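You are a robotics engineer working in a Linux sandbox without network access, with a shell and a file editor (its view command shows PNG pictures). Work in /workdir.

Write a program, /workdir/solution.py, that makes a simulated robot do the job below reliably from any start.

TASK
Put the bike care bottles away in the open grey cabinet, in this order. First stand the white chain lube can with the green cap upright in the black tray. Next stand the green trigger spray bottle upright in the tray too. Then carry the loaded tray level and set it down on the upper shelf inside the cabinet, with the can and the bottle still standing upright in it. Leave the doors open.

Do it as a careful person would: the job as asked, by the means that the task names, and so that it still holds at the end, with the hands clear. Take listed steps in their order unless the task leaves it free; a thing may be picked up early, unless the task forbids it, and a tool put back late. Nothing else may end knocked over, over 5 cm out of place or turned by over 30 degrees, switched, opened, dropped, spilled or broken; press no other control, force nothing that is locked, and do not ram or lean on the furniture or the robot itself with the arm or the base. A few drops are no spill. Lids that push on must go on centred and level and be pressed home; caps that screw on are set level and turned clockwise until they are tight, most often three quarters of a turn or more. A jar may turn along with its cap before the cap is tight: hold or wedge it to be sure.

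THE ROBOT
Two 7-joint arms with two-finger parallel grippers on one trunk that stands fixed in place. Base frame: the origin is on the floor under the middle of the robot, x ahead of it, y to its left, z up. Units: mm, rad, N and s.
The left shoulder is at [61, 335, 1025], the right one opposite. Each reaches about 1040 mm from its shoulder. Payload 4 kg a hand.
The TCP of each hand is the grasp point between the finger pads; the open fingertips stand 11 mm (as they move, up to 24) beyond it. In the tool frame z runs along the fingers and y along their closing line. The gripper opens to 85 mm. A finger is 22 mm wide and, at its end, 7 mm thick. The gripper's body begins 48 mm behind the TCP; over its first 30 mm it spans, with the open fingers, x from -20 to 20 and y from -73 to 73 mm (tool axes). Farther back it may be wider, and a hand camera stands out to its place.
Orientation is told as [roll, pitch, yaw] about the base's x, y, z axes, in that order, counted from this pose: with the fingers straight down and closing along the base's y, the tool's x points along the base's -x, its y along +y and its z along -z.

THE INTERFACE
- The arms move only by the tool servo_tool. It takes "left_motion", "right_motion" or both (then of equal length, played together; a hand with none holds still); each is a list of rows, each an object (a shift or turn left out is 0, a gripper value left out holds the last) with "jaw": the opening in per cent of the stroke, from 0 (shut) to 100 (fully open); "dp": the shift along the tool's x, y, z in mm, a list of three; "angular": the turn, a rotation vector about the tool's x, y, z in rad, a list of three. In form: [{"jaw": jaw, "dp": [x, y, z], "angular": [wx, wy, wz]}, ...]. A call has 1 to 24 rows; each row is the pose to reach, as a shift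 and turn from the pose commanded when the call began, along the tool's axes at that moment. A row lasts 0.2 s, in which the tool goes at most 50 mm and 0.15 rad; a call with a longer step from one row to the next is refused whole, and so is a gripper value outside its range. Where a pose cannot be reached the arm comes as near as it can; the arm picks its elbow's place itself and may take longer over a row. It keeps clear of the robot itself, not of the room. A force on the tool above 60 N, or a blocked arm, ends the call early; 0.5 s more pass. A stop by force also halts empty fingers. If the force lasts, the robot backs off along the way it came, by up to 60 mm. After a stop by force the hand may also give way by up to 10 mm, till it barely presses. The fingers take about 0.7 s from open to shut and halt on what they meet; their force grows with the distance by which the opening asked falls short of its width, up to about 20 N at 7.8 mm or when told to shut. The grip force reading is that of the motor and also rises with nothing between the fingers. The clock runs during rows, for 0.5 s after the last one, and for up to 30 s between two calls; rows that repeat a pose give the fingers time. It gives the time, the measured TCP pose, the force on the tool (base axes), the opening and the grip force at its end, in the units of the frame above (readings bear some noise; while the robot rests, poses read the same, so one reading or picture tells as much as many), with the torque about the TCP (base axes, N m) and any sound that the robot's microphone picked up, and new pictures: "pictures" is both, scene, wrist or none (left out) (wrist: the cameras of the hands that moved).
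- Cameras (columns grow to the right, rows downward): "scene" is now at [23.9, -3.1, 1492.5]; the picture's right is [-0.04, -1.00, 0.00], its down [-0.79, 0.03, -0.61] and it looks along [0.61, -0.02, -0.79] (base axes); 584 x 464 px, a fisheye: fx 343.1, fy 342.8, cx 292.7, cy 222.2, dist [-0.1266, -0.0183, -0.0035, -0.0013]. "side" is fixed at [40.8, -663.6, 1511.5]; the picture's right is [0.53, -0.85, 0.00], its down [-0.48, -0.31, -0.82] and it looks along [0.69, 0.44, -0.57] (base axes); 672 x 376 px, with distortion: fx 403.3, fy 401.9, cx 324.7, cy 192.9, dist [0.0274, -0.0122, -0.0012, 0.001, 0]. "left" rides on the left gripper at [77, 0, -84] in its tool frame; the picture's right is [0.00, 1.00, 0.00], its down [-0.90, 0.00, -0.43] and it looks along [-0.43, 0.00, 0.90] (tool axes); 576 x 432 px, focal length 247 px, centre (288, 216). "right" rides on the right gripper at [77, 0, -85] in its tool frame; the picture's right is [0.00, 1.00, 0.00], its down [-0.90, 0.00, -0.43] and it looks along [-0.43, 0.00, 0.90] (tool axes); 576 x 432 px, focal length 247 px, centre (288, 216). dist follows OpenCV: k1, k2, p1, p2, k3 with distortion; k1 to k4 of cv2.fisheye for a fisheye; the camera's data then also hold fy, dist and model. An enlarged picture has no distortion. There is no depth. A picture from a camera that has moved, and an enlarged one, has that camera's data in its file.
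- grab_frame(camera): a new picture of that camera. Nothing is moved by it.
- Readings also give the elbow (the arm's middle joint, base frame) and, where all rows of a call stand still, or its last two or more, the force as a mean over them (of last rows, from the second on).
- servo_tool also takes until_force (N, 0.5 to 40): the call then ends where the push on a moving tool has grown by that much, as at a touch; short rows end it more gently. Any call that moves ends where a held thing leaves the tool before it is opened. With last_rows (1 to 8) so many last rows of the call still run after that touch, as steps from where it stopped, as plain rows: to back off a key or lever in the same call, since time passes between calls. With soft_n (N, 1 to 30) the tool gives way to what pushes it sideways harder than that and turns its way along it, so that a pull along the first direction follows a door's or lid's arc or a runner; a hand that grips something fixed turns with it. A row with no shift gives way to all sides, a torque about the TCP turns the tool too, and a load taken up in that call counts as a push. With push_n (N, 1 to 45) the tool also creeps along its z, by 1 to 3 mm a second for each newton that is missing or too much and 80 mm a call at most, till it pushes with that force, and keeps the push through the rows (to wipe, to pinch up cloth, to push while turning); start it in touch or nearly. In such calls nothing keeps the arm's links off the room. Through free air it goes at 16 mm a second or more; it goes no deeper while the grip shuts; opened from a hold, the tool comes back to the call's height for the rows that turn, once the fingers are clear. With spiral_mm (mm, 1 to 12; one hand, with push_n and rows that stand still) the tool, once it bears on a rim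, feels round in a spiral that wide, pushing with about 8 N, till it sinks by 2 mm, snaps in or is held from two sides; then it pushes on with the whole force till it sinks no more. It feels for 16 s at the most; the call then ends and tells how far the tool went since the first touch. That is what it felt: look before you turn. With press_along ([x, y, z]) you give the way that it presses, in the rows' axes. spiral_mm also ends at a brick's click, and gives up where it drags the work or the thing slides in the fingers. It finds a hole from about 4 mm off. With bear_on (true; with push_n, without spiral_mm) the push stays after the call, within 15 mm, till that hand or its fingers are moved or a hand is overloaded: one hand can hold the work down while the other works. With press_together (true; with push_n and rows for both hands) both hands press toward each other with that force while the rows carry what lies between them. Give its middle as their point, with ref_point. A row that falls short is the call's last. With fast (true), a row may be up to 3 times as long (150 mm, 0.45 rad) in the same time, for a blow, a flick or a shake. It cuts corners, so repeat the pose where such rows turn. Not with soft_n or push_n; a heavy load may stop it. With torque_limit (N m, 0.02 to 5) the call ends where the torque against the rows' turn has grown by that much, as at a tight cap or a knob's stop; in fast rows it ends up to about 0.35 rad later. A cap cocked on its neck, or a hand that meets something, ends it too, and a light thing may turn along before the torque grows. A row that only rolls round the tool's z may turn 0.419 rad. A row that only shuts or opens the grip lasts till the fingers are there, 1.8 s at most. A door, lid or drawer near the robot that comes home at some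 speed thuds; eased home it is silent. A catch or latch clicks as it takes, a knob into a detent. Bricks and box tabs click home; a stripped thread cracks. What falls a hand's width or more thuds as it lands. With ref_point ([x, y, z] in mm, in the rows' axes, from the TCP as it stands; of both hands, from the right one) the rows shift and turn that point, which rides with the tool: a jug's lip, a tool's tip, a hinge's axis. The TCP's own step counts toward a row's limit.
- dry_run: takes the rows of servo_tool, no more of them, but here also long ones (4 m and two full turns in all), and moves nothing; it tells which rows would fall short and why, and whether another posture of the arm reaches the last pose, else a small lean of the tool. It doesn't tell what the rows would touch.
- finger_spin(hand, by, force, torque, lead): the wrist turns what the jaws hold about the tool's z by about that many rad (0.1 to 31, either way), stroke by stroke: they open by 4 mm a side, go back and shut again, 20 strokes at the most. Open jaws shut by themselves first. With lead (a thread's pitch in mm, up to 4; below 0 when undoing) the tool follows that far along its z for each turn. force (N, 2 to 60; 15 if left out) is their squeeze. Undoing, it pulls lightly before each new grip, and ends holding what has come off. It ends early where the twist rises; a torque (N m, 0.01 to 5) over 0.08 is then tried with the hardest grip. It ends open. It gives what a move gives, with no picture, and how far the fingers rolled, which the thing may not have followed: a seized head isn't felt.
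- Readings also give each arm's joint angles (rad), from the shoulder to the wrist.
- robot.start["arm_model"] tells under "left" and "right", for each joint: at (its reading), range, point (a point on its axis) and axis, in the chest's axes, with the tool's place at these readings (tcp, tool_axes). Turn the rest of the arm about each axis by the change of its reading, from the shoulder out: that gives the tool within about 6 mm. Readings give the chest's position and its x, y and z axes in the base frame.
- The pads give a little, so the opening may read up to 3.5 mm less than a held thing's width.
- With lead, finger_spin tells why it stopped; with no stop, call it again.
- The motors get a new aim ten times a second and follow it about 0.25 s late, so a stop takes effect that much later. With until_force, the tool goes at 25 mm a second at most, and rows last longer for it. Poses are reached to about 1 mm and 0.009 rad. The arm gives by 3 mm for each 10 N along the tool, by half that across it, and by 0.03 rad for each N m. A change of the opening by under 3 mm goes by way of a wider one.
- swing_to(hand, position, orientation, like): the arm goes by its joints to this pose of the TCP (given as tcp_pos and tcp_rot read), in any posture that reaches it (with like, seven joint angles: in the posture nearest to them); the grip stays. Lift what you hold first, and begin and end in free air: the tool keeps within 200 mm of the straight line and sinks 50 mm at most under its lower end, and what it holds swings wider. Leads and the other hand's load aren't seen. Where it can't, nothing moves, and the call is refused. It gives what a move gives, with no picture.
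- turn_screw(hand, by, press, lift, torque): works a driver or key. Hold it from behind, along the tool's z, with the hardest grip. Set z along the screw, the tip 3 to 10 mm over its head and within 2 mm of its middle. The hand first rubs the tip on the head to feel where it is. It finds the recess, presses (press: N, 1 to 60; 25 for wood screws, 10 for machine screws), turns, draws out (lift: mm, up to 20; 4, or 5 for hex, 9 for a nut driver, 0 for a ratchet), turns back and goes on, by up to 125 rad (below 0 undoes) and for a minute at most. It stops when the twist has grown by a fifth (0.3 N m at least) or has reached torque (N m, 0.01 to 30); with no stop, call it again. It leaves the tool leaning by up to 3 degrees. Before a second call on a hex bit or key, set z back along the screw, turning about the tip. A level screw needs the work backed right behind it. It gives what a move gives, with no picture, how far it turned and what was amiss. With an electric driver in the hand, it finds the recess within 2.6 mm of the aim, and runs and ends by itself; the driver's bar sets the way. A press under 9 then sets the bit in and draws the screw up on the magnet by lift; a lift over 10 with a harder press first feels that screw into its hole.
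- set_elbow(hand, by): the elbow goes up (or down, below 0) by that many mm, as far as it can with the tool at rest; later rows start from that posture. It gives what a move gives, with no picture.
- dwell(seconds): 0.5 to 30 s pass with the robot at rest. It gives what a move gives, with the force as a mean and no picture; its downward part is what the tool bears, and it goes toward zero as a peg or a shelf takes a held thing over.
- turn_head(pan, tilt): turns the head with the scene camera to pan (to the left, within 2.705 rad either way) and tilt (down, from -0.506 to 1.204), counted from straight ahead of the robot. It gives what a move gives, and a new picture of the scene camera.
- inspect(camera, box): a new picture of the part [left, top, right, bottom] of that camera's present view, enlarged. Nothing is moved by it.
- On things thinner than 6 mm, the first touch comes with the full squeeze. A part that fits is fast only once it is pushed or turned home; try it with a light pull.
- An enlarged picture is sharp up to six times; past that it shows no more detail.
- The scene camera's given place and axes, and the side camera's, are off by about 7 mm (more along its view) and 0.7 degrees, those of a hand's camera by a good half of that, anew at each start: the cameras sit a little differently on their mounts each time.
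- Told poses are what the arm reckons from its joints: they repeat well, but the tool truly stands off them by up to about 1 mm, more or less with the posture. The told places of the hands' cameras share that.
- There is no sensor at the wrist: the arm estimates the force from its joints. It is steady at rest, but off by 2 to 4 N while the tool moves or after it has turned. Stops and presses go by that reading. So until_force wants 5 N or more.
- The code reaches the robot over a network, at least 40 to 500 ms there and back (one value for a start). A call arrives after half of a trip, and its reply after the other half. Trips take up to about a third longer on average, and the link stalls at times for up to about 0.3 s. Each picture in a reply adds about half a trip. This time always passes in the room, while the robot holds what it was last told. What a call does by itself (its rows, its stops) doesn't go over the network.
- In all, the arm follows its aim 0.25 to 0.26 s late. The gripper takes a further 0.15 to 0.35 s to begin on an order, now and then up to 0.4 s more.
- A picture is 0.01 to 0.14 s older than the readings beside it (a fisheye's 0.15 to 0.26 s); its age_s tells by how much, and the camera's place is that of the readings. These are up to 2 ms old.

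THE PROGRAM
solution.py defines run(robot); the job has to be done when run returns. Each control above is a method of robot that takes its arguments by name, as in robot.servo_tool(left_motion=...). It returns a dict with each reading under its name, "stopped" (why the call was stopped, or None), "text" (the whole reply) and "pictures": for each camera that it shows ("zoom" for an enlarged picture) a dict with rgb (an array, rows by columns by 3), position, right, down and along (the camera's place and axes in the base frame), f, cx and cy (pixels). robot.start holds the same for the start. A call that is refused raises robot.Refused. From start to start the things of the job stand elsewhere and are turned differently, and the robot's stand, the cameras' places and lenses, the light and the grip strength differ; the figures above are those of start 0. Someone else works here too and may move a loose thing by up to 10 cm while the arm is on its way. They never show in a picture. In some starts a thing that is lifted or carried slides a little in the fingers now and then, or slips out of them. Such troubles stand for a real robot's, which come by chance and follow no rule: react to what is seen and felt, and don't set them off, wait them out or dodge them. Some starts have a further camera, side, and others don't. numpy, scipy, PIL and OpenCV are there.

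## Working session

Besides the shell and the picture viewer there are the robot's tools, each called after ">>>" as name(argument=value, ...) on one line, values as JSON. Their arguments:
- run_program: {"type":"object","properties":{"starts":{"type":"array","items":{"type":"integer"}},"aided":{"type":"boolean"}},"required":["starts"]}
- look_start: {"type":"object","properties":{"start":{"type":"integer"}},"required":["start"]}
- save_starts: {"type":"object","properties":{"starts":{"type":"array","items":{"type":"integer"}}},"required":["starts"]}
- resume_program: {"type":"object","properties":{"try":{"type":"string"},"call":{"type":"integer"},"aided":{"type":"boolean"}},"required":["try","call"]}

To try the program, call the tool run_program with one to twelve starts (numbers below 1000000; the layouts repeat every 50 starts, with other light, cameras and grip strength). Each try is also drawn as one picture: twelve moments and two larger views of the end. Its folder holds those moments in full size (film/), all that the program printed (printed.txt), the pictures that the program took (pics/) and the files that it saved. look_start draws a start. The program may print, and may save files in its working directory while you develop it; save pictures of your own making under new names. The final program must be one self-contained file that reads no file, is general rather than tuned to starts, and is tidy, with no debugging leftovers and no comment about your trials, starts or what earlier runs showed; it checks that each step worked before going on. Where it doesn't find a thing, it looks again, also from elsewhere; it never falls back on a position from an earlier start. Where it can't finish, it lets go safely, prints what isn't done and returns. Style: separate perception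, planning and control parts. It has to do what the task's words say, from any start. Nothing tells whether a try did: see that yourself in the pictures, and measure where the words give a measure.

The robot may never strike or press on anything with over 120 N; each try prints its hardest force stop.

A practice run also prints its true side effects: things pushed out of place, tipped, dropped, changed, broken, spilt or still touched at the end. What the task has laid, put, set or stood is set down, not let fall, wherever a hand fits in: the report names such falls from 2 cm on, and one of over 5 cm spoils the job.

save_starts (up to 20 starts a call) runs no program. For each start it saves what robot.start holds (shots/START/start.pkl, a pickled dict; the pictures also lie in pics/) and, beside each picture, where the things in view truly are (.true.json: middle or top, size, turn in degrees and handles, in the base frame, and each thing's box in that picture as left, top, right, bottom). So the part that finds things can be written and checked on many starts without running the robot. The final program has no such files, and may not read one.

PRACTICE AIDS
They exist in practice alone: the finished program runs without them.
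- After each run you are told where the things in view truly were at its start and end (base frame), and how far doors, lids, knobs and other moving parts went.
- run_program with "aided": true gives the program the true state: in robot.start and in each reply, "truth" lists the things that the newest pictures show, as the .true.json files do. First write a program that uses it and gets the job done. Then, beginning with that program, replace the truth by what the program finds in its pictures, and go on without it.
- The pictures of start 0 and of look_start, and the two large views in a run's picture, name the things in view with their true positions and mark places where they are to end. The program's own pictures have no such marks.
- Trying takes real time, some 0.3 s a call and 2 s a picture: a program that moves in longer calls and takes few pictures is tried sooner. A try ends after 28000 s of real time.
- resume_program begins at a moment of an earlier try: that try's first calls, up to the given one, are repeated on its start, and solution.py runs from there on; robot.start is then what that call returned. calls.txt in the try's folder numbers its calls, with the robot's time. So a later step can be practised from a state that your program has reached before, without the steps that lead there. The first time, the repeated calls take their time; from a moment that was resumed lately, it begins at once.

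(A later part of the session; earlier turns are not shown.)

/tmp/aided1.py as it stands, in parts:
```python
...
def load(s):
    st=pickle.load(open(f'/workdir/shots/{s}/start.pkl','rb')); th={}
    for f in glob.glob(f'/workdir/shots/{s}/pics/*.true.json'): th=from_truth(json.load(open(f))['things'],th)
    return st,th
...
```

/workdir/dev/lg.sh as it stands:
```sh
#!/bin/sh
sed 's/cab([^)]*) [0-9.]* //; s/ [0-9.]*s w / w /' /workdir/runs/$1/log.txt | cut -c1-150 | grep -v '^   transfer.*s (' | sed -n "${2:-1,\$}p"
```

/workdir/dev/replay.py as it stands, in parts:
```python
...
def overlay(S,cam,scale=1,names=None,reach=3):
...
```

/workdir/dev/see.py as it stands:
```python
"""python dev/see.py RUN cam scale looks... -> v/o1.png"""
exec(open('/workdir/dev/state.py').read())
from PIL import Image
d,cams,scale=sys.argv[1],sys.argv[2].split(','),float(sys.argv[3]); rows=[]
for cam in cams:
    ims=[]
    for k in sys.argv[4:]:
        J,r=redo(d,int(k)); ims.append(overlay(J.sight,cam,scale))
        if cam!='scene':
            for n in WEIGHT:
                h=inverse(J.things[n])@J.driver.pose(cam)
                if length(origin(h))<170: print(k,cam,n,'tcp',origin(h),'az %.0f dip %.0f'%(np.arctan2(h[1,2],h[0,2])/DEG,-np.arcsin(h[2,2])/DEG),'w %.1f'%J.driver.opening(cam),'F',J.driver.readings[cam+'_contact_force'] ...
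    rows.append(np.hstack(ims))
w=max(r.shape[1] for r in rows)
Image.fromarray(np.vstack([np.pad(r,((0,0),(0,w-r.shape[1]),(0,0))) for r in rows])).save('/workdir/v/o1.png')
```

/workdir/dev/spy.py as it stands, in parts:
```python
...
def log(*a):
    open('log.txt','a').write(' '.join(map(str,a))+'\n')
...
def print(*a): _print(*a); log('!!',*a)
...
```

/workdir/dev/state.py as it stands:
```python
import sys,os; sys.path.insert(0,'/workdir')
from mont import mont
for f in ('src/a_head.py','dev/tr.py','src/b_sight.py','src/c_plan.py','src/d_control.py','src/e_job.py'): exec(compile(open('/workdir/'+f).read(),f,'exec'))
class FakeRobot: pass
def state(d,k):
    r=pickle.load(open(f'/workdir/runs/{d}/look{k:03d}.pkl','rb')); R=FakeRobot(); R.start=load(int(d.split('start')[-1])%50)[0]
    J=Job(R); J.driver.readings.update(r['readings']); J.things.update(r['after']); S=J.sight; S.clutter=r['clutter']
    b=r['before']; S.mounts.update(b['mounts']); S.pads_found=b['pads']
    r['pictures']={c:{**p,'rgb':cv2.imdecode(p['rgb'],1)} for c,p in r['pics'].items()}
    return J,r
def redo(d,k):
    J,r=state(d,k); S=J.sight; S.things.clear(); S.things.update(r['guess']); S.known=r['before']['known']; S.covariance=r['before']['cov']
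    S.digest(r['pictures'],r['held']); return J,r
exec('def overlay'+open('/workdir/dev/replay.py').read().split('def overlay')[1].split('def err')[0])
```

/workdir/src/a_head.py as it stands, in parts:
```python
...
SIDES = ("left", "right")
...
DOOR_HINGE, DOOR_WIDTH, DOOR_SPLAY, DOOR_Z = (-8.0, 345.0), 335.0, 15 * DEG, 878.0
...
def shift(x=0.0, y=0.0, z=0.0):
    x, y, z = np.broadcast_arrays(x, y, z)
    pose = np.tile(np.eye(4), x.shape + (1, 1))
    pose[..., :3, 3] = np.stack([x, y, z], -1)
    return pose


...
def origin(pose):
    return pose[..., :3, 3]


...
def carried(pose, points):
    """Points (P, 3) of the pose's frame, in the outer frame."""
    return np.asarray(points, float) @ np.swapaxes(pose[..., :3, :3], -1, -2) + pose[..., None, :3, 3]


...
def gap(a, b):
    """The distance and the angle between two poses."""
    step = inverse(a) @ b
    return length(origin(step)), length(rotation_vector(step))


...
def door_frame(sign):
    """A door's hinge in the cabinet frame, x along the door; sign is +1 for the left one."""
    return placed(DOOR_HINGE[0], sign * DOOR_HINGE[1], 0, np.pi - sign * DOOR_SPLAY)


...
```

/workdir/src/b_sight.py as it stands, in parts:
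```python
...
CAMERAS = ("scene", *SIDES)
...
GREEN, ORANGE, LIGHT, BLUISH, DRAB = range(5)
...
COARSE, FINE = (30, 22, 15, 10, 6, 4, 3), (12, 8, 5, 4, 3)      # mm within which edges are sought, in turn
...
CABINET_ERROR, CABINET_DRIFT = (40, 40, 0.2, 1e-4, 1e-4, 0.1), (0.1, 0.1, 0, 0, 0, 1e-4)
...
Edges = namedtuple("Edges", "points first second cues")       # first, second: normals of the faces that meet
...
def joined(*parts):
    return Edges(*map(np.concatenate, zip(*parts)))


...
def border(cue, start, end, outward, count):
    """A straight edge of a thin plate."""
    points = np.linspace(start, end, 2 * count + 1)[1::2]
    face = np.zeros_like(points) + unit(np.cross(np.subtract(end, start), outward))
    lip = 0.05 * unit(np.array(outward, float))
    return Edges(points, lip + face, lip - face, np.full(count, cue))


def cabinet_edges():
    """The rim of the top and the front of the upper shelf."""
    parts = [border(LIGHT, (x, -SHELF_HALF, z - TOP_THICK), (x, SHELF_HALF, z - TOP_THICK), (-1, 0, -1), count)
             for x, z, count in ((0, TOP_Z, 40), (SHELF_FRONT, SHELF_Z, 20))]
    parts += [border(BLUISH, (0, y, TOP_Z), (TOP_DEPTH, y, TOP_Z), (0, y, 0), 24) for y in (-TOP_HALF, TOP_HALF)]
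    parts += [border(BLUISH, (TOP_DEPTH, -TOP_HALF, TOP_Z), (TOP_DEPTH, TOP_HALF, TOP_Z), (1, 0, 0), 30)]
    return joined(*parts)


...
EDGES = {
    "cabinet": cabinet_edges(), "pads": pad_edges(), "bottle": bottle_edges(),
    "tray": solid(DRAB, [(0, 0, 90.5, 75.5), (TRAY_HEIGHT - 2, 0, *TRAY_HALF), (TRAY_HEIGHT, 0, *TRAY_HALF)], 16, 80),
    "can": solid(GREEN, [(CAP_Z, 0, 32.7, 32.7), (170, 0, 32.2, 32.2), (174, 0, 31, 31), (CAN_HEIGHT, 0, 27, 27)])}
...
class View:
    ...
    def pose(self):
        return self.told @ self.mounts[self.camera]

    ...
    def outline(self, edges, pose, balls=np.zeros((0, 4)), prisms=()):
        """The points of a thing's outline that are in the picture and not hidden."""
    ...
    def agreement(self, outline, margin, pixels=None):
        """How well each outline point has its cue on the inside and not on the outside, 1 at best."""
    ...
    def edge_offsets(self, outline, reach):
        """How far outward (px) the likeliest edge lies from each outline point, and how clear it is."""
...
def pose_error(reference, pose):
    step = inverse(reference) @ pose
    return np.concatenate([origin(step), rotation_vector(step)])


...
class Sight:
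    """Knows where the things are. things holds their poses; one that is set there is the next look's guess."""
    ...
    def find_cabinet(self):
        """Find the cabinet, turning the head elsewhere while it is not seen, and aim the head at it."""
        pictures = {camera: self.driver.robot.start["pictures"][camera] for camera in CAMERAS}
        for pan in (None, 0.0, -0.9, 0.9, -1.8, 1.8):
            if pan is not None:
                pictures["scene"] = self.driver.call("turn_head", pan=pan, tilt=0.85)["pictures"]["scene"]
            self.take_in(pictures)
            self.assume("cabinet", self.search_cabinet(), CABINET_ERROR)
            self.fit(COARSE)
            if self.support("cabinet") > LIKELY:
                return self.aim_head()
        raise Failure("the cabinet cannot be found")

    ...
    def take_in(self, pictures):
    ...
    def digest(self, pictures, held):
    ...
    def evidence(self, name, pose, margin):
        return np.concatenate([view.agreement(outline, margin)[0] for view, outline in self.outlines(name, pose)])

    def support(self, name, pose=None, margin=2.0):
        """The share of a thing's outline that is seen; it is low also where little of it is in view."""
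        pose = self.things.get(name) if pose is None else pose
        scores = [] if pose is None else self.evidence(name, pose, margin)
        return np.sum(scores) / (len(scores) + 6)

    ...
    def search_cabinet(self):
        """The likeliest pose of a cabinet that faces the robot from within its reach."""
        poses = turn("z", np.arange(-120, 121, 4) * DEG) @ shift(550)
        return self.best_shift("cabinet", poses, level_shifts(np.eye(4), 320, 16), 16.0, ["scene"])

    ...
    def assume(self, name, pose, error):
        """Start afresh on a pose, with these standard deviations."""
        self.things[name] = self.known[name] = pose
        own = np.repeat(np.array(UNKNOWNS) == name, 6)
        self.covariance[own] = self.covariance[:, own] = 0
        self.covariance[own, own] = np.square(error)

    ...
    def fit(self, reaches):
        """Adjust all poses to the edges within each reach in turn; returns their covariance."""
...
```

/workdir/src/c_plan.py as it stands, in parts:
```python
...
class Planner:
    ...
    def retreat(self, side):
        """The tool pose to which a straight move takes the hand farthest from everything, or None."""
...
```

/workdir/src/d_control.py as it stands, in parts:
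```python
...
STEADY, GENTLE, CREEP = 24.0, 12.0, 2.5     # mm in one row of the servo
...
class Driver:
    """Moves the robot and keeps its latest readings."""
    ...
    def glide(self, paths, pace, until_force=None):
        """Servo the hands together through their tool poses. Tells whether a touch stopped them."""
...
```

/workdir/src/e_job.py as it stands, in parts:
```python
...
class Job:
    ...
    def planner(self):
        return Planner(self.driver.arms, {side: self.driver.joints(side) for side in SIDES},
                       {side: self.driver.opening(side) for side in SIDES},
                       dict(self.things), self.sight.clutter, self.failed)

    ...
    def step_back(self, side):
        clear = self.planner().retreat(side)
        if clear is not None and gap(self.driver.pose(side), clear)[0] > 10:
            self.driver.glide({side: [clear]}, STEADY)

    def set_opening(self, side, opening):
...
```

>>> run_program(starts=[133,116,147,148,149,150])

```text
start 133: the program ran to its end; ended at 364 s after 270 calls; force stops 0; side effects: none; picture: runs/044_start133/film.png
truly, at the start (base frame, mm): chain lube can middle [837.0, 139.0, 981.0], turned -174.0 degrees; gear tray top [623.0, -107.0, 903.0], turned 168.0 degrees; bike cleaner bottle middle [781.0, -234.0, 1012.0], turned 81.0 degrees; gear tray middle [623.0, -107.0, 917.0], turned 168.0 degrees; top garage cabinet shelf top [777.0, -120.0, 482.0], turned -90.0 degrees; bike cleaner bottle trigger middle [776.0, -264.0, 1080.0], turned to -0.0 degrees (shut 0.0, open 20.0)
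truly, at the end (base frame, mm): chain lube can middle [722.0, 5.0, 567.0], turned -173.0 degrees; gear tray top [673.0, 6.0, 485.0], turned 90.0 degrees; bike cleaner bottle middle [631.0, 7.0, 598.0], turned -1.0 degrees; gear tray middle [673.0, 6.0, 499.0], turned 90.0 degrees; top garage cabinet shelf top [777.0, -120.0, 482.0], turned -90.0 degrees; bike cleaner bottle trigger middle [600.0, 8.0, 666.0], turned to -0.0 degrees (shut 0.0, open 20.0); lid middle [722.0, 5.0, 639.0], turned -173.0 degrees; masking tape middle [826.0, -224.0, 494.0], turned -88.0 degrees; left garage cabinet door middle [369.0, 265.0, 470.0], turned to 105.0 degrees (shut 0.0, open 105.0); funnel middle [836.0, 24.0, 544.0], turned -96.0 degrees
truly, parts that move: bike cleaner bottle trigger turns from 0 (shut) to 20 (open) degrees: -0 at the start, -0 to -0 on the way, -0 at the end; top tool cabinet drawer slides from 0 (shut) to 375 (open) mm: 0 at the start, 0 to 0 on the way, 0 at the end; left garage cabinet door turns from 0 (shut) to 105 (open) degrees: 105 at the start, 105 to 105 on the way, 105 at the end; right garage cabinet door turns from 0 (shut) to 105 (open) degrees: 105 at the start, 105 to 105 on the way, 105 at the end
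   slid tray 5 look 9
   slid bottle 22 look 29
The bottle slid in the fingers; gripping it again.
The loaded tray stands on the upper shelf.

start 116: the program ran to its end; ended at 276 s after 232 calls; force stops 0; side effects: none; picture: runs/044_start116/film.png
truly, at the start (base frame, mm): chain lube can middle [607.0, 141.0, 981.0], turned 137.0 degrees; gear tray top [688.0, -65.0, 903.0], turned 37.0 degrees; bike cleaner bottle middle [850.0, -446.0, 1012.0], turned -29.0 degrees; gear tray middle [688.0, -65.0, 917.0], turned 37.0 degrees; top garage cabinet shelf top [777.0, -170.0, 482.0], turned -90.0 degrees; lid middle [607.0, 141.0, 1053.0], turned 137.0 degrees; top tool cabinet drawer middle [661.0, 700.0, 872.0], slid to 0.0 (shut 0.0, open 375.0); grease remover jug middle [790.0, 500.0, 1094.0], turned -90.0 degrees
truly, at the end (base frame, mm): chain lube can middle [732.0, -158.0, 567.0], turned 127.0 degrees; gear tray top [687.0, -151.0, 485.0], turned 80.0 degrees; bike cleaner bottle middle [641.0, -144.0, 598.0], turned -8.0 degrees; gear tray middle [687.0, -151.0, 499.0], turned 80.0 degrees; top garage cabinet shelf top [777.0, -170.0, 482.0], turned -90.0 degrees; bike cleaner bottle trigger middle [611.0, -139.0, 666.0], turned to -0.0 degrees (shut 0.0, open 20.0); lid middle [732.0, -158.0, 639.0], turned 127.0 degrees; masking tape middle [826.0, -274.0, 494.0], turned -88.0 degrees; left garage cabinet door middle [369.0, 215.0, 470.0], turned to 105.0 degrees (shut 0.0, open 105.0); funnel middle [836.0, -2.0, 544.0], turned -96.0 degrees; right garage cabinet door middle [369.0, -556.0, 470.0], turned to 105.0 degrees (shut 0.0, open 105.0)
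truly, parts that move: top tool cabinet drawer slides from 0 (shut) to 375 (open) mm: 0 at the start, 0 to 0 on the way, 0 at the end; bike cleaner bottle trigger turns from 0 (shut) to 20 (open) degrees: -0 at the start, -0 to -0 on the way, -0 at the end; left garage cabinet door turns from 0 (shut) to 105 (open) degrees: 105 at the start, 105 to 105 on the way, 105 at the end; right garage cabinet door turns from 0 (shut) to 105 (open) degrees: 105 at the start, 105 to 105 on the way, 105 at the end
   slid tray 4 look 45
The loaded tray stands on the upper shelf.

start 147: the program ran to its end; ended at 256 s after 184 calls; force stops 0; side effects: cupboard door1 is still touched; picture: runs/044_start147/film.png
truly, at the start (base frame, mm): chain lube can middle [850.0, 89.0, 981.0], turned -78.0 degrees; gear tray top [644.0, -97.0, 903.0], turned 126.0 degrees; bike cleaner bottle middle [804.0, -366.0, 1012.0], turned 117.0 degrees; gear tray middle [644.0, -97.0, 917.0], turned 126.0 degrees; top garage cabinet shelf top [777.0, -120.0, 482.0], turned -90.0 degrees; lid middle [850.0, 89.0, 1053.0], turned -78.0 degrees
truly, at the end (base frame, mm): chain lube can middle [719.0, -2.0, 567.0], turned -110.0 degrees; gear tray top [672.0, -1.0, 485.0], turned 89.0 degrees; bike cleaner bottle middle [645.0, 0.0, 598.0], turned 178.0 degrees; gear tray middle [672.0, -1.0, 499.0], turned 89.0 degrees; top garage cabinet shelf top [777.0, -120.0, 482.0], turned -90.0 degrees; bike cleaner bottle trigger middle [676.0, -1.0, 666.0], turned to -0.0 degrees (shut 0.0, open 20.0); lid middle [719.0, -2.0, 639.0], turned -110.0 degrees; funnel middle [836.0, -36.0, 544.0], turned -96.0 degrees; masking tape middle [826.0, -224.0, 494.0],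 turned -88.0 degrees; left garage cabinet door middle [369.0, 265.0, 470.0], turned to 105.0 degrees (shut 0.0, open 105.0)
truly, parts that move: bike cleaner bottle trigger turns from 0 (shut) to 20 (open) degrees: -0 at the start, -0 to -0 on the way, -0 at the end; left garage cabinet door turns from 0 (shut) to 105 (open) degrees: 105 at the start, 105 to 105 on the way, 105 at the end; right garage cabinet door turns from 0 (shut) to 105 (open) degrees: 105 at the start, 105 to 105 on the way, 105 at the end
   slid tray 4 look 36
Stopping: a move ended early (stopped in row 5 (left hand): the arm was blocked; the commanded pose is now the measured one).
The loaded tray stands on the upper shelf.

start 148: the program ran to its end; ended at 277 s after 236 calls; force stops 0; side effects: none; picture: runs/044_start148/film.png
truly, at the start (base frame, mm): chain lube can middle [741.0, 128.0, 981.0], turned -136.0 degrees; gear tray top [882.0, -95.0, 903.0], turned 86.0 degrees; bike cleaner bottle middle [731.0, -303.0, 1012.0], turned 123.0 degrees; gear tray middle [882.0, -95.0, 917.0], turned 86.0 degrees; top garage cabinet shelf top [777.0, -170.0, 482.0], turned -90.0 degrees; lid middle [790.0, 500.0, 1220.0], turned -90.0 degrees
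truly, at the end (base frame, mm): chain lube can middle [720.0, -58.0, 567.0], turned -135.0 degrees; gear tray top [673.0, -59.0, 485.0], turned 90.0 degrees; bike cleaner bottle middle [646.0, -56.0, 598.0], turned -176.0 degrees; gear tray middle [673.0, -59.0, 499.0], turned 90.0 degrees; top garage cabinet shelf top [777.0, -170.0, 482.0], turned -90.0 degrees; bike cleaner bottle trigger middle [676.0, -54.0, 666.0], turned to -0.0 degrees (shut 0.0, open 20.0); lid middle [720.0, -58.0, 639.0], turned -135.0 degrees; masking tape middle [826.0, -274.0, 494.0], turned -88.0 degrees; left garage cabinet door middle [369.0, 215.0, 470.0], turned to 105.0 degrees (shut 0.0, open 105.0); funnel middle [836.0, 29.0, 544.0], turned -96.0 degrees
truly, parts that move: top tool cabinet drawer slides from 0 (shut) to 375 (open) mm: 0 at the start, 0 to 0 on the way, 0 at the end; bike cleaner bottle trigger turns from 0 (shut) to 20 (open) degrees: -0 at the start, -0 to -0 on the way, -0 at the end; left garage cabinet door turns from 0 (shut) to 105 (open) degrees: 105 at the start, 105 to 105 on the way, 105 at the end; right garage cabinet door turns from 0 (shut) to 105 (open) degrees: 105 at the start, 105 to 105 on the way, 105 at the end
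The loaded tray stands on the upper shelf.

start 149: the program ran to its end; ended at 242 s after 189 calls; force stops 0; side effects: none; picture: runs/044_start149/film.png
truly, at the start (base frame, mm): chain lube can middle [637.0, 217.0, 981.0], turned 86.0 degrees; gear tray top [682.0, -105.0, 903.0], turned 105.0 degrees; bike cleaner bottle middle [862.0, -351.0, 1012.0], turned 52.0 degrees; gear tray middle [682.0, -105.0, 917.0], turned 105.0 degrees; top garage cabinet shelf top [777.0, -120.0, 482.0], turned -90.0 degrees; lid middle [637.0, 217.0, 1053.0], turned 86.0 degrees
truly, at the end (base frame, mm): chain lube can middle [721.0, 10.0, 567.0], turned 71.0 degrees; gear tray top [672.0, 8.0, 485.0], turned 91.0 degrees; bike cleaner bottle middle [629.0, 8.0, 598.0], turned -1.0 degrees; gear tray middle [672.0, 8.0, 499.0], turned 91.0 degrees; top garage cabinet shelf top [777.0, -120.0, 482.0], turned -90.0 degrees; bike cleaner bottle trigger middle [598.0, 8.0, 666.0], turned to -0.0 degrees (shut 0.0, open 20.0); lid middle [721.0, 10.0, 639.0], turned 71.0 degrees; masking tape middle [826.0, -224.0, 494.0], turned -88.0 degrees; left garage cabinet door middle [369.0, 265.0, 470.0], turned to 105.0 degrees (shut 0.0, open 105.0); funnel middle [836.0, 49.0, 544.0], turned -96.0 degrees
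truly, parts that move: bike cleaner bottle trigger turns from 0 (shut) to 20 (open) degrees: -0 at the start, -0 to -0 on the way, -0 at the end; left garage cabinet door turns from 0 (shut) to 105 (open) degrees: 105 at the start, 105 to 105 on the way, 105 at the end
   slid tray 4 look 37
The loaded tray stands on the upper shelf.

start 150: the program ran to its end; ended at 246 s after 201 calls; force stops 0; side effects: none; picture: runs/044_start150/film.png
truly, at the start (base frame, mm): chain lube can middle [851.0, -21.0, 981.0], turned -170.0 degrees; gear tray top [637.0, -148.0, 903.0], turned 110.0 degrees; bike cleaner bottle middle [875.0, -400.0, 1012.0], turned -172.0 degrees; gear tray middle [637.0, -148.0, 917.0], turned 110.0 degrees; top garage cabinet shelf top [777.0, -120.0, 482.0], turned -90.0 degrees
truly, at the end (base frame, mm): chain lube can middle [733.0, 45.0, 567.0], turned -170.0 degrees; gear tray top [687.0, 38.0, 485.0], turned 100.0 degrees; bike cleaner bottle middle [658.0, 31.0, 598.0], turned -169.0 degrees; gear tray middle [687.0, 38.0, 499.0], turned 100.0 degrees; top garage cabinet shelf top [777.0, -120.0, 482.0], turned -90.0 degrees; bike cleaner bottle trigger middle [689.0, 37.0, 666.0], turned to -0.0 degrees (shut 0.0, open 20.0); lid middle [733.0, 45.0, 639.0], turned -170.0 degrees; left garage cabinet door middle [369.0, 265.0, 470.0], turned to 105.0 degrees (shut 0.0, open 105.0); masking tape middle [826.0, -224.0, 494.0], turned -88.0 degrees; funnel middle [864.0, -7.0, 544.0], turned -96.0 degrees
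truly, parts that move: bike cleaner bottle trigger turns from 0 (shut) to 20 (open) degrees: -0 at the start, -0 to -0 on the way, -0 at the end; left garage cabinet door turns from 0 (shut) to 105 (open) degrees: 105 at the start, 105 to 105 on the way, 105 at the end
   slid can 23 look 8
The can slid in the fingers; gripping it again.
   slid can 7 look 13
   slid tray 5 look 39
   slid tray 5 look 40
The loaded tray stands on the upper shelf.
```

```bash
cd /workdir; dev/lg.sh 044_start147 | tail -14; tail -8 runs/044_start147/calls.txt
```

```text
> take tray
 33 t222 w 26 26 tra(104 -79 900 36 t0) 0.74 bot(76 -100 904 35 t0) 0.82 can(142 -53 904 5 t0) 0.77
 34 t225 w 26 26 tra(104 -79 900 36 t0) 0.75 bot(75 -100 904 35 t0) 0.79 can(143 -53 904 5 t0) 0.76
 35 t229 w 6 6 tra*(103 -78 915 36 t1) 0.77 bot*(74 -98 919 35 t1) 0.79 can*(141 -52 919 5 t1) 0.73
> bear
 36 t236 w 7 5 tra*(-153 -56 867 -44 t1) 0.44 bot*(-178 -33 871 -46 t1) 0.73 can*(-120 -91 871 -75 t1) 0.59
!!    slid tray 4 look 36
 37 t241 w 7 6 tra*(-102 -32 585 -28 t1) 0.59 bot*(-132 -16 588 -31 t1) 0.64 can*(-60 -57 589 -59 t1) 0.65
> release
 38 t253 w 27 26 tra(135 17 482 -2 t0) 0.57 bot(98 17 486 -3 t0) 0.56 can(181 17 486 -31 t0) 0.61
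> withdraw
   stopped servo_tool stopped in row 5 (left hand): the arm was blocked; the commanded pose is now the measured one
!! Stopping: a move ended early (stopped in row 5 (left hand): the arm was blocked; the commanded pose is now the measured one).
!! The loaded tray stands on the upper shelf.
177 246.1 s servo_tool
178 249.6 s servo_tool
179 250.9 s servo_tool
180 253.2 s servo_tool
181 253.4 s inspect
182 253.8 s grab_frame
183 254.1 s grab_frame
184 256.1 s servo_tool
```

View /workdir/runs/044_start147/film.png

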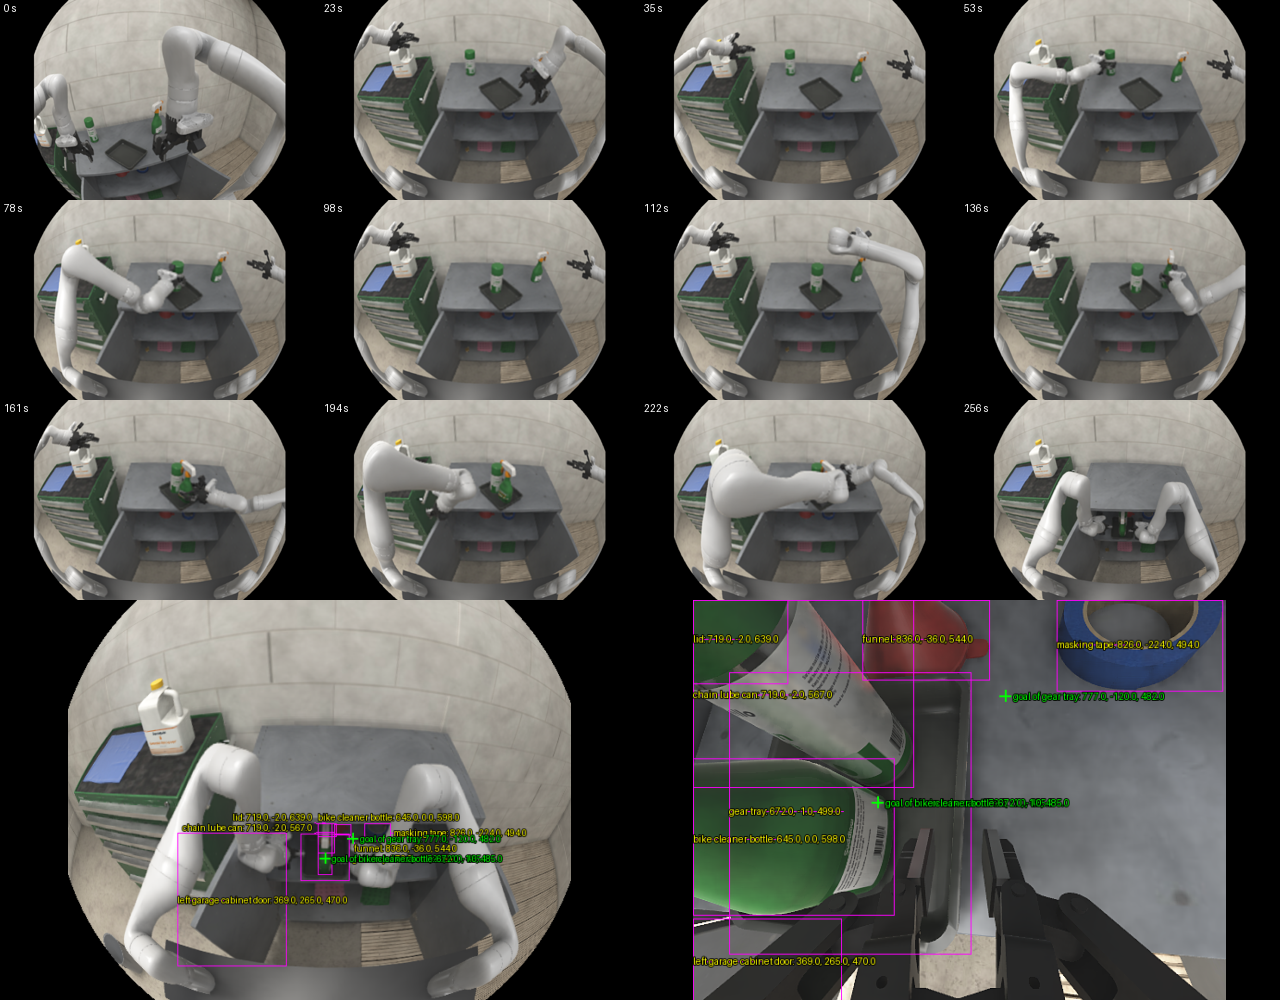

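```bash
cd /workdir && export OMP_NUM_THREADS=1 OPENBLAS_NUM_THREADS=1; cat > /tmp/k1.py <<'E'
exec(open('/workdir/dev/state.py').read())
import glob
for run in sorted(glob.glob('runs/0[34]*')):
    fs=sorted(glob.glob(run+'/look*.pkl'))
    if int(run[5:8])<31 or len(fs)<8: continue
    C=load(int(run.split('start')[-1])%50)[1]['cabinet']; e=[]
    for f in (fs[0],fs[1],fs[-1]):
        r=pickle.load(open(f,'rb')); e.append(pose_error(C,r['after']['cabinet'])[[0,1,5]]*[1,1,57.3])
    sup=[float(l.split('cab(')[1].split(')')[1].split()[0]) for l in open(run+'/log.txt') if 'cab(' in l]
    if np.abs(e).max()>7 or sup[1]<0.8: print(run[5:],np.round(e).astype(int).tolist(),sup[:3])
E
python /tmp/k1.py; python dev/see.py 044_start147 scene 1.0 1 2
```

```text
044_start147 [[-4, 101, 0], [-1, 104, 0], [0, 104, 0]] [0.75, 0.6, 0.59]
```

View /workdir/v/o1.png

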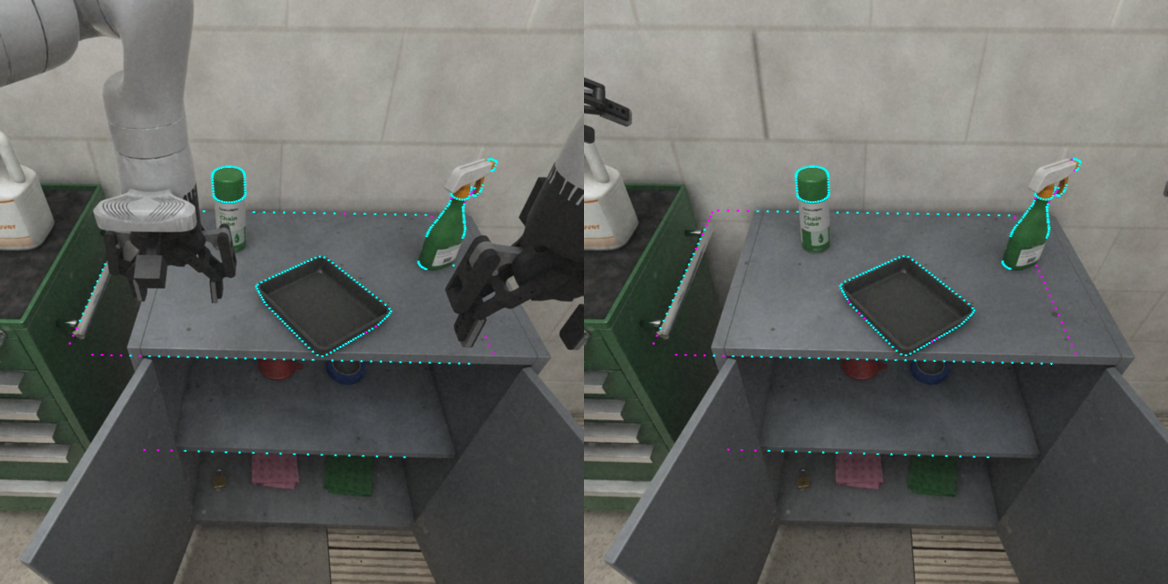

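>>> save_starts(starts=[1000,1001,1002,1003,1004,1005,1006,1007,1008,1009,1010,1011,1012,1013,1014,1015,1016,1017,1018,1047])

```text
shots/1000: start.pkl, pics/000_scene.true.json, pics/000_right.true.json, pics/000_left.true.json, pics/000_side.true.json
shots/1001: start.pkl, pics/000_scene.true.json, pics/000_right.true.json, pics/000_left.true.json, pics/000_side.true.json
shots/1002: start.pkl, pics/000_scene.true.json, pics/000_right.true.json, pics/000_left.true.json, pics/000_side.true.json
shots/1003: start.pkl, pics/000_scene.true.json, pics/000_right.true.json, pics/000_left.true.json, pics/000_side.true.json
shots/1004: start.pkl, pics/000_scene.true.json, pics/000_right.true.json, pics/000_left.true.json, pics/000_side.true.json
shots/1005: start.pkl, pics/000_scene.true.json, pics/000_right.true.json, pics/000_left.true.json, pics/000_side.true.json
shots/1006: start.pkl, pics/000_scene.true.json, pics/000_right.true.json, pics/000_left.true.json, pics/000_side.true.json
shots/1007: start.pkl, pics/000_scene.true.json, pics/000_right.true.json, pics/000_left.true.json, pics/000_side.true.json
shots/1008: start.pkl, pics/000_scene.true.json, pics/000_right.true.json, pics/000_left.true.json, pics/000_side.true.json
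shots/1009: start.pkl, pics/000_scene.true.json, pics/000_right.true.json, pics/000_left.true.json, pics/000_side.true.json
shots/1010: start.pkl, pics/000_scene.true.json, pics/000_right.true.json, pics/000_left.true.json, pics/000_side.true.json
shots/1011: start.pkl, pics/000_scene.true.json, pics/000_right.true.json, pics/000_left.true.json, pics/000_side.true.json
shots/1012: start.pkl, pics/000_scene.true.json, pics/000_right.true.json, pics/000_left.true.json, pics/000_side.true.json
shots/1013: start.pkl, pics/000_scene.true.json, pics/000_right.true.json, pics/000_left.true.json, pics/000_side.true.json
shots/1014: start.pkl, pics/000_scene.true.json, pics/000_right.true.json, pics/000_left.true.json, pics/000_side.true.json
shots/1015: start.pkl, pics/000_scene.true.json, pics/000_right.true.json, pics/000_left.true.json, pics/000_side.true.json
shots/1016: start.pkl, pics/000_scene.true.json, pics/000_right.true.json, pics/000_left.true.json, pics/000_side.true.json
shots/1017: start.pkl, pics/000_scene.true.json, pics/000_right.true.json, pics/000_left.true.json, pics/000_side.true.json
shots/1018: start.pkl, pics/000_scene.true.json, pics/000_right.true.json, pics/000_left.true.json, pics/000_side.true.json
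shots/1047: start.pkl, pics/000_scene.true.json, pics/000_right.true.json, pics/000_left.true.json, pics/000_side.true.json
```

```bash
cd /workdir; python - <<'E'
import json,glob,collections
c=collections.Counter()
for f in glob.glob('/workdir/shots/*/pics/*.true.json'):
    for t in json.load(open(f))['things']:
        if 'cabinet door' in t['name']: c[str({k:v for k,v in t.items() if k not in('centre','box','name')})[:230]]+=1
for k,v in c.most_common(6): print(v,k)
E
ls runs/044_start147/pics | head -8; df -h /workdir | tail -1
```

```text
000_left.json
000_left.png
000_right.json
000_right.png
000_scene.json
000_scene.png
000_side.json
000_side.png
/dev/vda        252G  7.6G   74G  10% /
```

>>> save_starts(starts=[1019,1020,1021,1022,1023,1024,1025,1026,1027,1028,1029,1030,1031,1032,1033,1034,1035,1036,1037,147])

```text
shots/1019: start.pkl, pics/000_scene.true.json, pics/000_right.true.json, pics/000_left.true.json, pics/000_side.true.json
shots/1020: start.pkl, pics/000_scene.true.json, pics/000_right.true.json, pics/000_left.true.json, pics/000_side.true.json
shots/1021: start.pkl, pics/000_scene.true.json, pics/000_right.true.json, pics/000_left.true.json, pics/000_side.true.json
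shots/1022: start.pkl, pics/000_scene.true.json, pics/000_right.true.json, pics/000_left.true.json, pics/000_side.true.json
shots/1023: start.pkl, pics/000_scene.true.json, pics/000_right.true.json, pics/000_left.true.json, pics/000_side.true.json
shots/1024: start.pkl, pics/000_scene.true.json, pics/000_right.true.json, pics/000_left.true.json, pics/000_side.true.json
shots/1025: start.pkl, pics/000_scene.true.json, pics/000_right.true.json, pics/000_left.true.json, pics/000_side.true.json
shots/1026: start.pkl, pics/000_scene.true.json, pics/000_right.true.json, pics/000_left.true.json, pics/000_side.true.json
shots/1027: start.pkl, pics/000_scene.true.json, pics/000_right.true.json, pics/000_left.true.json, pics/000_side.true.json
shots/1028: start.pkl, pics/000_scene.true.json, pics/000_right.true.json, pics/000_left.true.json, pics/000_side.true.json
shots/1029: start.pkl, pics/000_scene.true.json, pics/000_right.true.json, pics/000_left.true.json, pics/000_side.true.json
shots/1030: start.pkl, pics/000_scene.true.json, pics/000_right.true.json, pics/000_left.true.json, pics/000_side.true.json
shots/1031: start.pkl, pics/000_scene.true.json, pics/000_right.true.json, pics/000_left.true.json, pics/000_side.true.json
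shots/1032: start.pkl, pics/000_scene.true.json, pics/000_right.true.json, pics/000_left.true.json, pics/000_side.true.json
shots/1033: start.pkl, pics/000_scene.true.json, pics/000_right.true.json, pics/000_left.true.json, pics/000_side.true.json
shots/1034: start.pkl, pics/000_scene.true.json, pics/000_right.true.json, pics/000_left.true.json, pics/000_side.true.json
shots/1035: start.pkl, pics/000_scene.true.json, pics/000_right.true.json, pics/000_left.true.json, pics/000_side.true.json
shots/1036: start.pkl, pics/000_scene.true.json, pics/000_right.true.json, pics/000_left.true.json, pics/000_side.true.json
shots/1037: start.pkl, pics/000_scene.true.json, pics/000_right.true.json, pics/000_left.true.json, pics/000_side.true.json
shots/147: start.pkl, pics/000_scene.true.json, pics/000_right.true.json, pics/000_left.true.json, pics/000_side.true.json
```

```bash
cd /workdir && python - <<'E'
import json,glob,collections
c=collections.Counter()
for f in glob.glob('/workdir/shots/*/pics/*.true.json'):
    for t in json.load(open(f))['things']: c[t['name']]+=1
print(c.most_common(30))
E
cat runs/044_start147/pics/000_scene.json; ls runs/044_start147/pics | sed -n 9,14p; grep -n "def overlay" -A14 dev/replay.py
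```

```text
[('gear tray', 720), ('chain lube can', 360), ('bike cleaner bottle', 360), ('top garage cabinet shelf', 360), ('lid', 260), ('bike cleaner bottle trigger', 220), ('top tool cabinet drawer', 108), ('grease remover jug', 104), ('second tool cabinet drawer', 96), ('microfibre cloth', 60)]
{"position": [35.2, -40.9, 1538.5], "right": [-0.4092, -0.9124, 0.0], "down": [-0.365, 0.1637, -0.9165], "along": [0.8363, -0.375, -0.4], "f": 343.1, "cx": 292.7, "cy": 222.2, "fy": 342.8, "dist": [-0.1266, -0.0183, -0.0035, -0.0013], "model": "fisheye", "age_s": 0.167}001_scene.json
001_scene.png
002_zoom.json
002_zoom.png
003_left.json
003_left.png
9:def overlay(S,cam,scale=1,names=None,reach=3):
10-    v=S.views[cam]; im=cv2.resize(np.clip(v.rgb,0,255).astype(np.uint8),None,fx=scale,fy=scale,interpolation=cv2.INTER_CUBIC)
11-    outs=[o for n in (names or S.things) for w,o in S.outlines(n,S.things[n]) if w is v]
12-    if cam in S.open_sides: outs.append(v.outline(EDGES['pads'],S.driver.pose(cam)))
13-    for o in outs:
14-        if not len(o.cues): continue
15-        a=v.agreement(o,2.0)[0]
16-        for p,s in zip(o.pixels,a): cv2.circle(im,tuple(np.round(((p+.5)*scale-.5)*16).astype(int)),int(16*min(scale*.6,1.4)),(0,255,255) if s>.5 else (255,0,255),-1,cv2.LINE_AA,4)
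17-    return im
18-def err(n,T,Tt):
19-    e=origin(T)-origin(Tt); a=wrapped(yaw_of(T)-yaw_of(Tt),np.pi if n=='tray' else 2*np.pi)/DEG
20-    return np.r_[e,0 if n=='can' else a]
21-def replay(d,show=(),verbose=True,forget=False,last=999):
22-    start=int(d.rstrip('/').split('start')[-1]); D=driver_for(start); S=Sight(D); prime(S,start); truth={}; rng=np.random.default_rng(0); out=[]
23-    for f in sorted(glob.glob(f'/workdir/runs/{d}/look*.pkl'))[:last]:
```

```bash
cd /workdir && export OMP_NUM_THREADS=1 OPENBLAS_NUM_THREADS=1; cat > /tmp/d1.py <<'E'
exec(open('/workdir/dev/state.py').read())
from PIL import Image
def door(sign,half=9.,z=DOOR_Z):
    a,b,o=carried(door_frame(sign),[(20,-sign*half,z),(DOOR_WIDTH-20,-sign*half,z),(20,-sign*half-sign,z)])
    return border(BLUISH,a,b,o-a+[0,0,1],20)
ims=[]
for run in ['040_start134','040_start138','040_start141','040_start145','044_start148','039_start215','035_start120','035_start124','035_start127','032_start112']:
    J,r=redo(run,2); S=J.sight; v=S.views['scene']; out=[]
    for sign in(1,-1):
        o=v.outline(door(sign),S.things['cabinet'],S.balls); 
        if not len(o.cues): continue
        off,cl=v.edge_offsets(o,10.); out.append('n%d off %.1f clear %.2f agree %.2f'%(len(off),np.median(off/o.scale),cl.mean(),v.agreement(o,4.).mean()))
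    print(run,*out,sep=' | ')
    keep=EDGES['cabinet']; EDGES['cabinet']=joined(keep,door(1),door(-1)); im=overlay(S,'scene'); EDGES['cabinet']=keep
    ims.append(cv2.resize(im,(520,520)))
Image.fromarray(np.hstack([ims[0],ims[3],ims[5]])).save('v/o1.png')
E
python /tmp/d1.py
```

```text
040_start134 | n18 off -5.3 clear 1.00 agree 0.60 | n9 off -4.6 clear 1.00 agree 0.97
040_start138 | n19 off -4.9 clear 0.99 agree 0.54 | n10 off -6.1 clear 1.00 agree 0.51
040_start141 | n17 off -7.0 clear 1.00 agree 0.04 | n10 off -4.9 clear 1.00 agree 0.93
040_start145 | n18 off -6.4 clear 0.99 agree 0.05 | n9 off -4.8 clear 1.00 agree 0.93
044_start148 | n17 off -6.1 clear 1.00 agree 0.34 | n8 off -4.8 clear 1.00 agree 0.85
039_start215 | n19 off -5.8 clear 1.00 agree -0.02
035_start120 | n19 off -6.0 clear 0.98 agree 0.19 | n10 off -4.9 clear 1.00 agree 0.95
035_start124 | n18 off -5.4 clear 0.95 agree 0.34 | n10 off -5.1 clear 1.00 agree 0.96
035_start127 | n17 off -5.8 clear 0.99 agree 0.26 | n11 off -4.4 clear 1.00 agree 0.91
032_start112 | n19 off -5.7 clear 0.99 agree 0.25 | n10 off -5.0 clear 1.00 agree 0.89
```

View /workdir/v/o1.png

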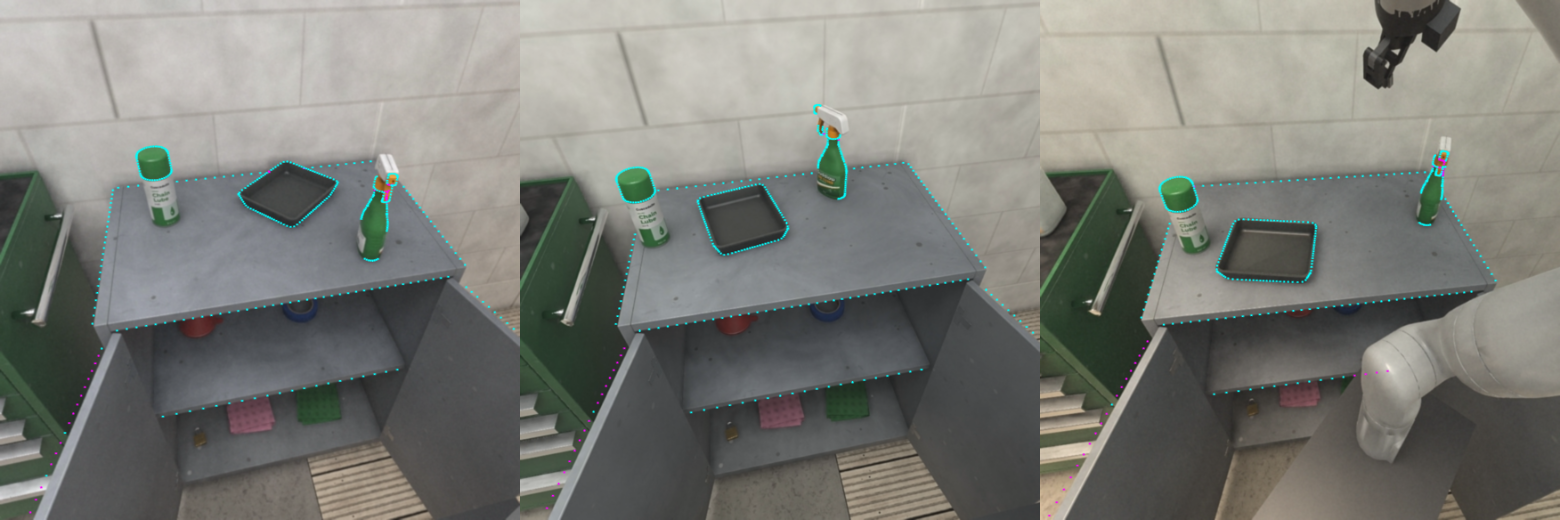

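```bash
cd /workdir && export OMP_NUM_THREADS=1 OPENBLAS_NUM_THREADS=1; python - <<'E'
def sub(f,a,b,n=1):
    s=open(f).read(); assert s.count(a)>=1,(f,a); assert n==0 or s.count(a)==n,(f,a,s.count(a)); open(f,'w').write(s.replace(a,b))
A,B,C,D,E=['src/'+x for x in('a_head.py','b_sight.py','c_plan.py','d_control.py','e_job.py')]
sub(B,'''def cabinet_edges():
    """The rim of the top and the front of the upper shelf."""
''','''def door_edge(sign, count=20):
    """The edge between an open door's top and its outer face."""
    frame = door_frame(sign)
    points = origin(frame @ shift(np.linspace(25, DOOR_WIDTH - 25, count), -2.5 * sign, DOOR_Z))
    return Edges(points, 0 * points + frame[:3, 2], 0 * points - sign * frame[:3, 1], np.full(count, BLUISH))


def cabinet_edges():
    """The rim of the top, the front of the upper shelf and the tops of the doors."""
''')
sub(B,'''(1, 0, 0), 30)]
    return joined(*parts)''','''(1, 0, 0), 30)]
    return joined(*parts, door_edge(1), door_edge(-1))''')
E
cat > /tmp/d2.py <<'E'
exec(open('/workdir/dev/state.py').read())
import glob,json
from PIL import Image
def pic(f):
    p=json.load(open(f+'.json')); p['rgb']=np.array(Image.open(f+'.png').convert('RGB')); return p
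cases=[(int(d.split('/')[-1]),None) for d in glob.glob('shots/*')]
seen=set()
for r in sorted(glob.glob('runs/0[34]*/pics/001_scene.png')):
    s=int(r.split('/')[1].split('start')[-1])
    if s>=50 and s not in seen and os.path.exists(r.split('/pics')[0]+'/look008.pkl'): seen.add(s); cases+=[(s,r[:-13]+'000_scene'),(s,r[:-4])]
part=int(sys.argv[1]); sups=[]
for s,f in sorted(cases,key=str)[part::2]:
    st,th=load(s if f is None else s%50); R=FakeRobot(); R.start=st
    if f:
        rd=pickle.load(open(f.split('/pics')[0]+'/look001.pkl','rb'))['readings']; st.update(rd)
        st['pictures']={'scene':pic(f),**{h:pic(f[:-9]+'000_'+h) for h in SIDES}}
    S=Sight(Driver(R)); S.take_in({c:st['pictures'][c] for c in CAMERAS}); S.assume('cabinet',S.search_cabinet(),CABINET_ERROR); S.fit(COARSE)
    e=pose_error(th['cabinet'],S.things['cabinet'])[[0,1,5]]*[1,1,57.3]; sup=S.support('cabinet'); sups.append(sup)
    if np.abs(e).max()>16 or sup<0.7: print(s,f and f[-9:],e.round(),'%.2f'%sup,len(S.evidence('cabinet',S.things['cabinet'],2.)))
print(len(sups),np.percentile(sups,[0,5,50]).round(2))
E
python /tmp/d2.py 0 > /tmp/o0 2>&1 & python /tmp/d2.py 1 > /tmp/o1 2>&1; wait; cat /tmp/o0 /tmp/o1
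```

```text
96 [0.83 0.87 0.92]
96 [0.83 0.86 0.92]
```

```bash
cd /workdir && export OMP_NUM_THREADS=1 OPENBLAS_NUM_THREADS=1; sed -i 's/if self.support("cabinet") > LIKELY:/if self.support("cabinet") > SURE:/' src/b_sight.py; cat > /tmp/d3.py <<'E'
exec(open('/workdir/dev/state.py').read())
import glob
J,r=state('044_start147',1); S=J.sight; S.take_in(r['pictures']); print('wrong lock',S.support('cabinet'))
full=EDGES['cabinet']; bare=Edges(*(a[:-40] for a in full)); E={0:[],1:[]}
for run in sorted(glob.glob('runs/04[04]*'))+sorted(glob.glob('runs/035*')):
    run=run[5:]
    if run.endswith('147'): continue
    th=load(int(run.split('start')[-1])%50)[1]
    for i,ed in enumerate((bare,full)):
        EDGES['cabinet']=ed; J,r=redo(run,1); S=J.sight
        for k in (2,3):
            r=pickle.load(open(f'/workdir/runs/{run}/look{k:03d}.pkl','rb')); J.driver.readings.update(r['readings']); S.digest({c:{**p,'rgb':cv2.imdecode(p['rgb'],1)} for c,p in r['pics'].items()},())
        E[i].append(np.concatenate([(origin(S.things[n])-origin(th[n]))[:2] for n in('cabinet','tray','can','bottle')]))
for i in E:
    e=np.array(E[i]); e=e[np.abs(e).max(1)<25]; print(i,len(e),'mean',e.mean(0).round(1),'sd',e.std(0).round(1))
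E
python /tmp/d3.py
```

```text
wrong lock 0.45317799804135434
0 29 mean [-0.5  1.  -0.1  0.2 -0.  -0.6 -0.5  0.5] sd [0.9 1.  1.1 1.1 0.6 0.6 0.8 0.9]
1 29 mean [-0.5  1.1 -0.1  0.2 -0.  -0.6 -0.4  0.4] sd [0.8 0.9 1.1 1.2 0.6 0.7 0.8 0.9]
```

```bash
cd /workdir && python - <<'E'
def sub(f,a,b,n=1):
    s=open(f).read(); assert s.count(a)>=1,(f,a); assert n==0 or s.count(a)==n,(f,a,s.count(a)); open(f,'w').write(s.replace(a,b))
A,B,C,D,E=['src/'+x for x in('a_head.py','b_sight.py','c_plan.py','d_control.py','e_job.py')]
sub(E,'''        clear = self.planner().retreat(side)
        if clear is not None and gap(self.driver.pose(side), clear)[0] > 10:
            self.driver.glide({side: [clear]}, STEADY)
''','''        """Take a hand away from what is near it; if the arm meets something on the way, it returns."""
        here, clear = self.driver.pose(side), self.planner().retreat(side)
        if clear is not None and gap(here, clear)[0] > 10:
            try:
                self.driver.glide({side: [clear]}, STEADY)
            except Setback:
                self.driver.glide({side: [here]}, GENTLE)
''')
E
./mk.sh
```

```text
(no output)
```

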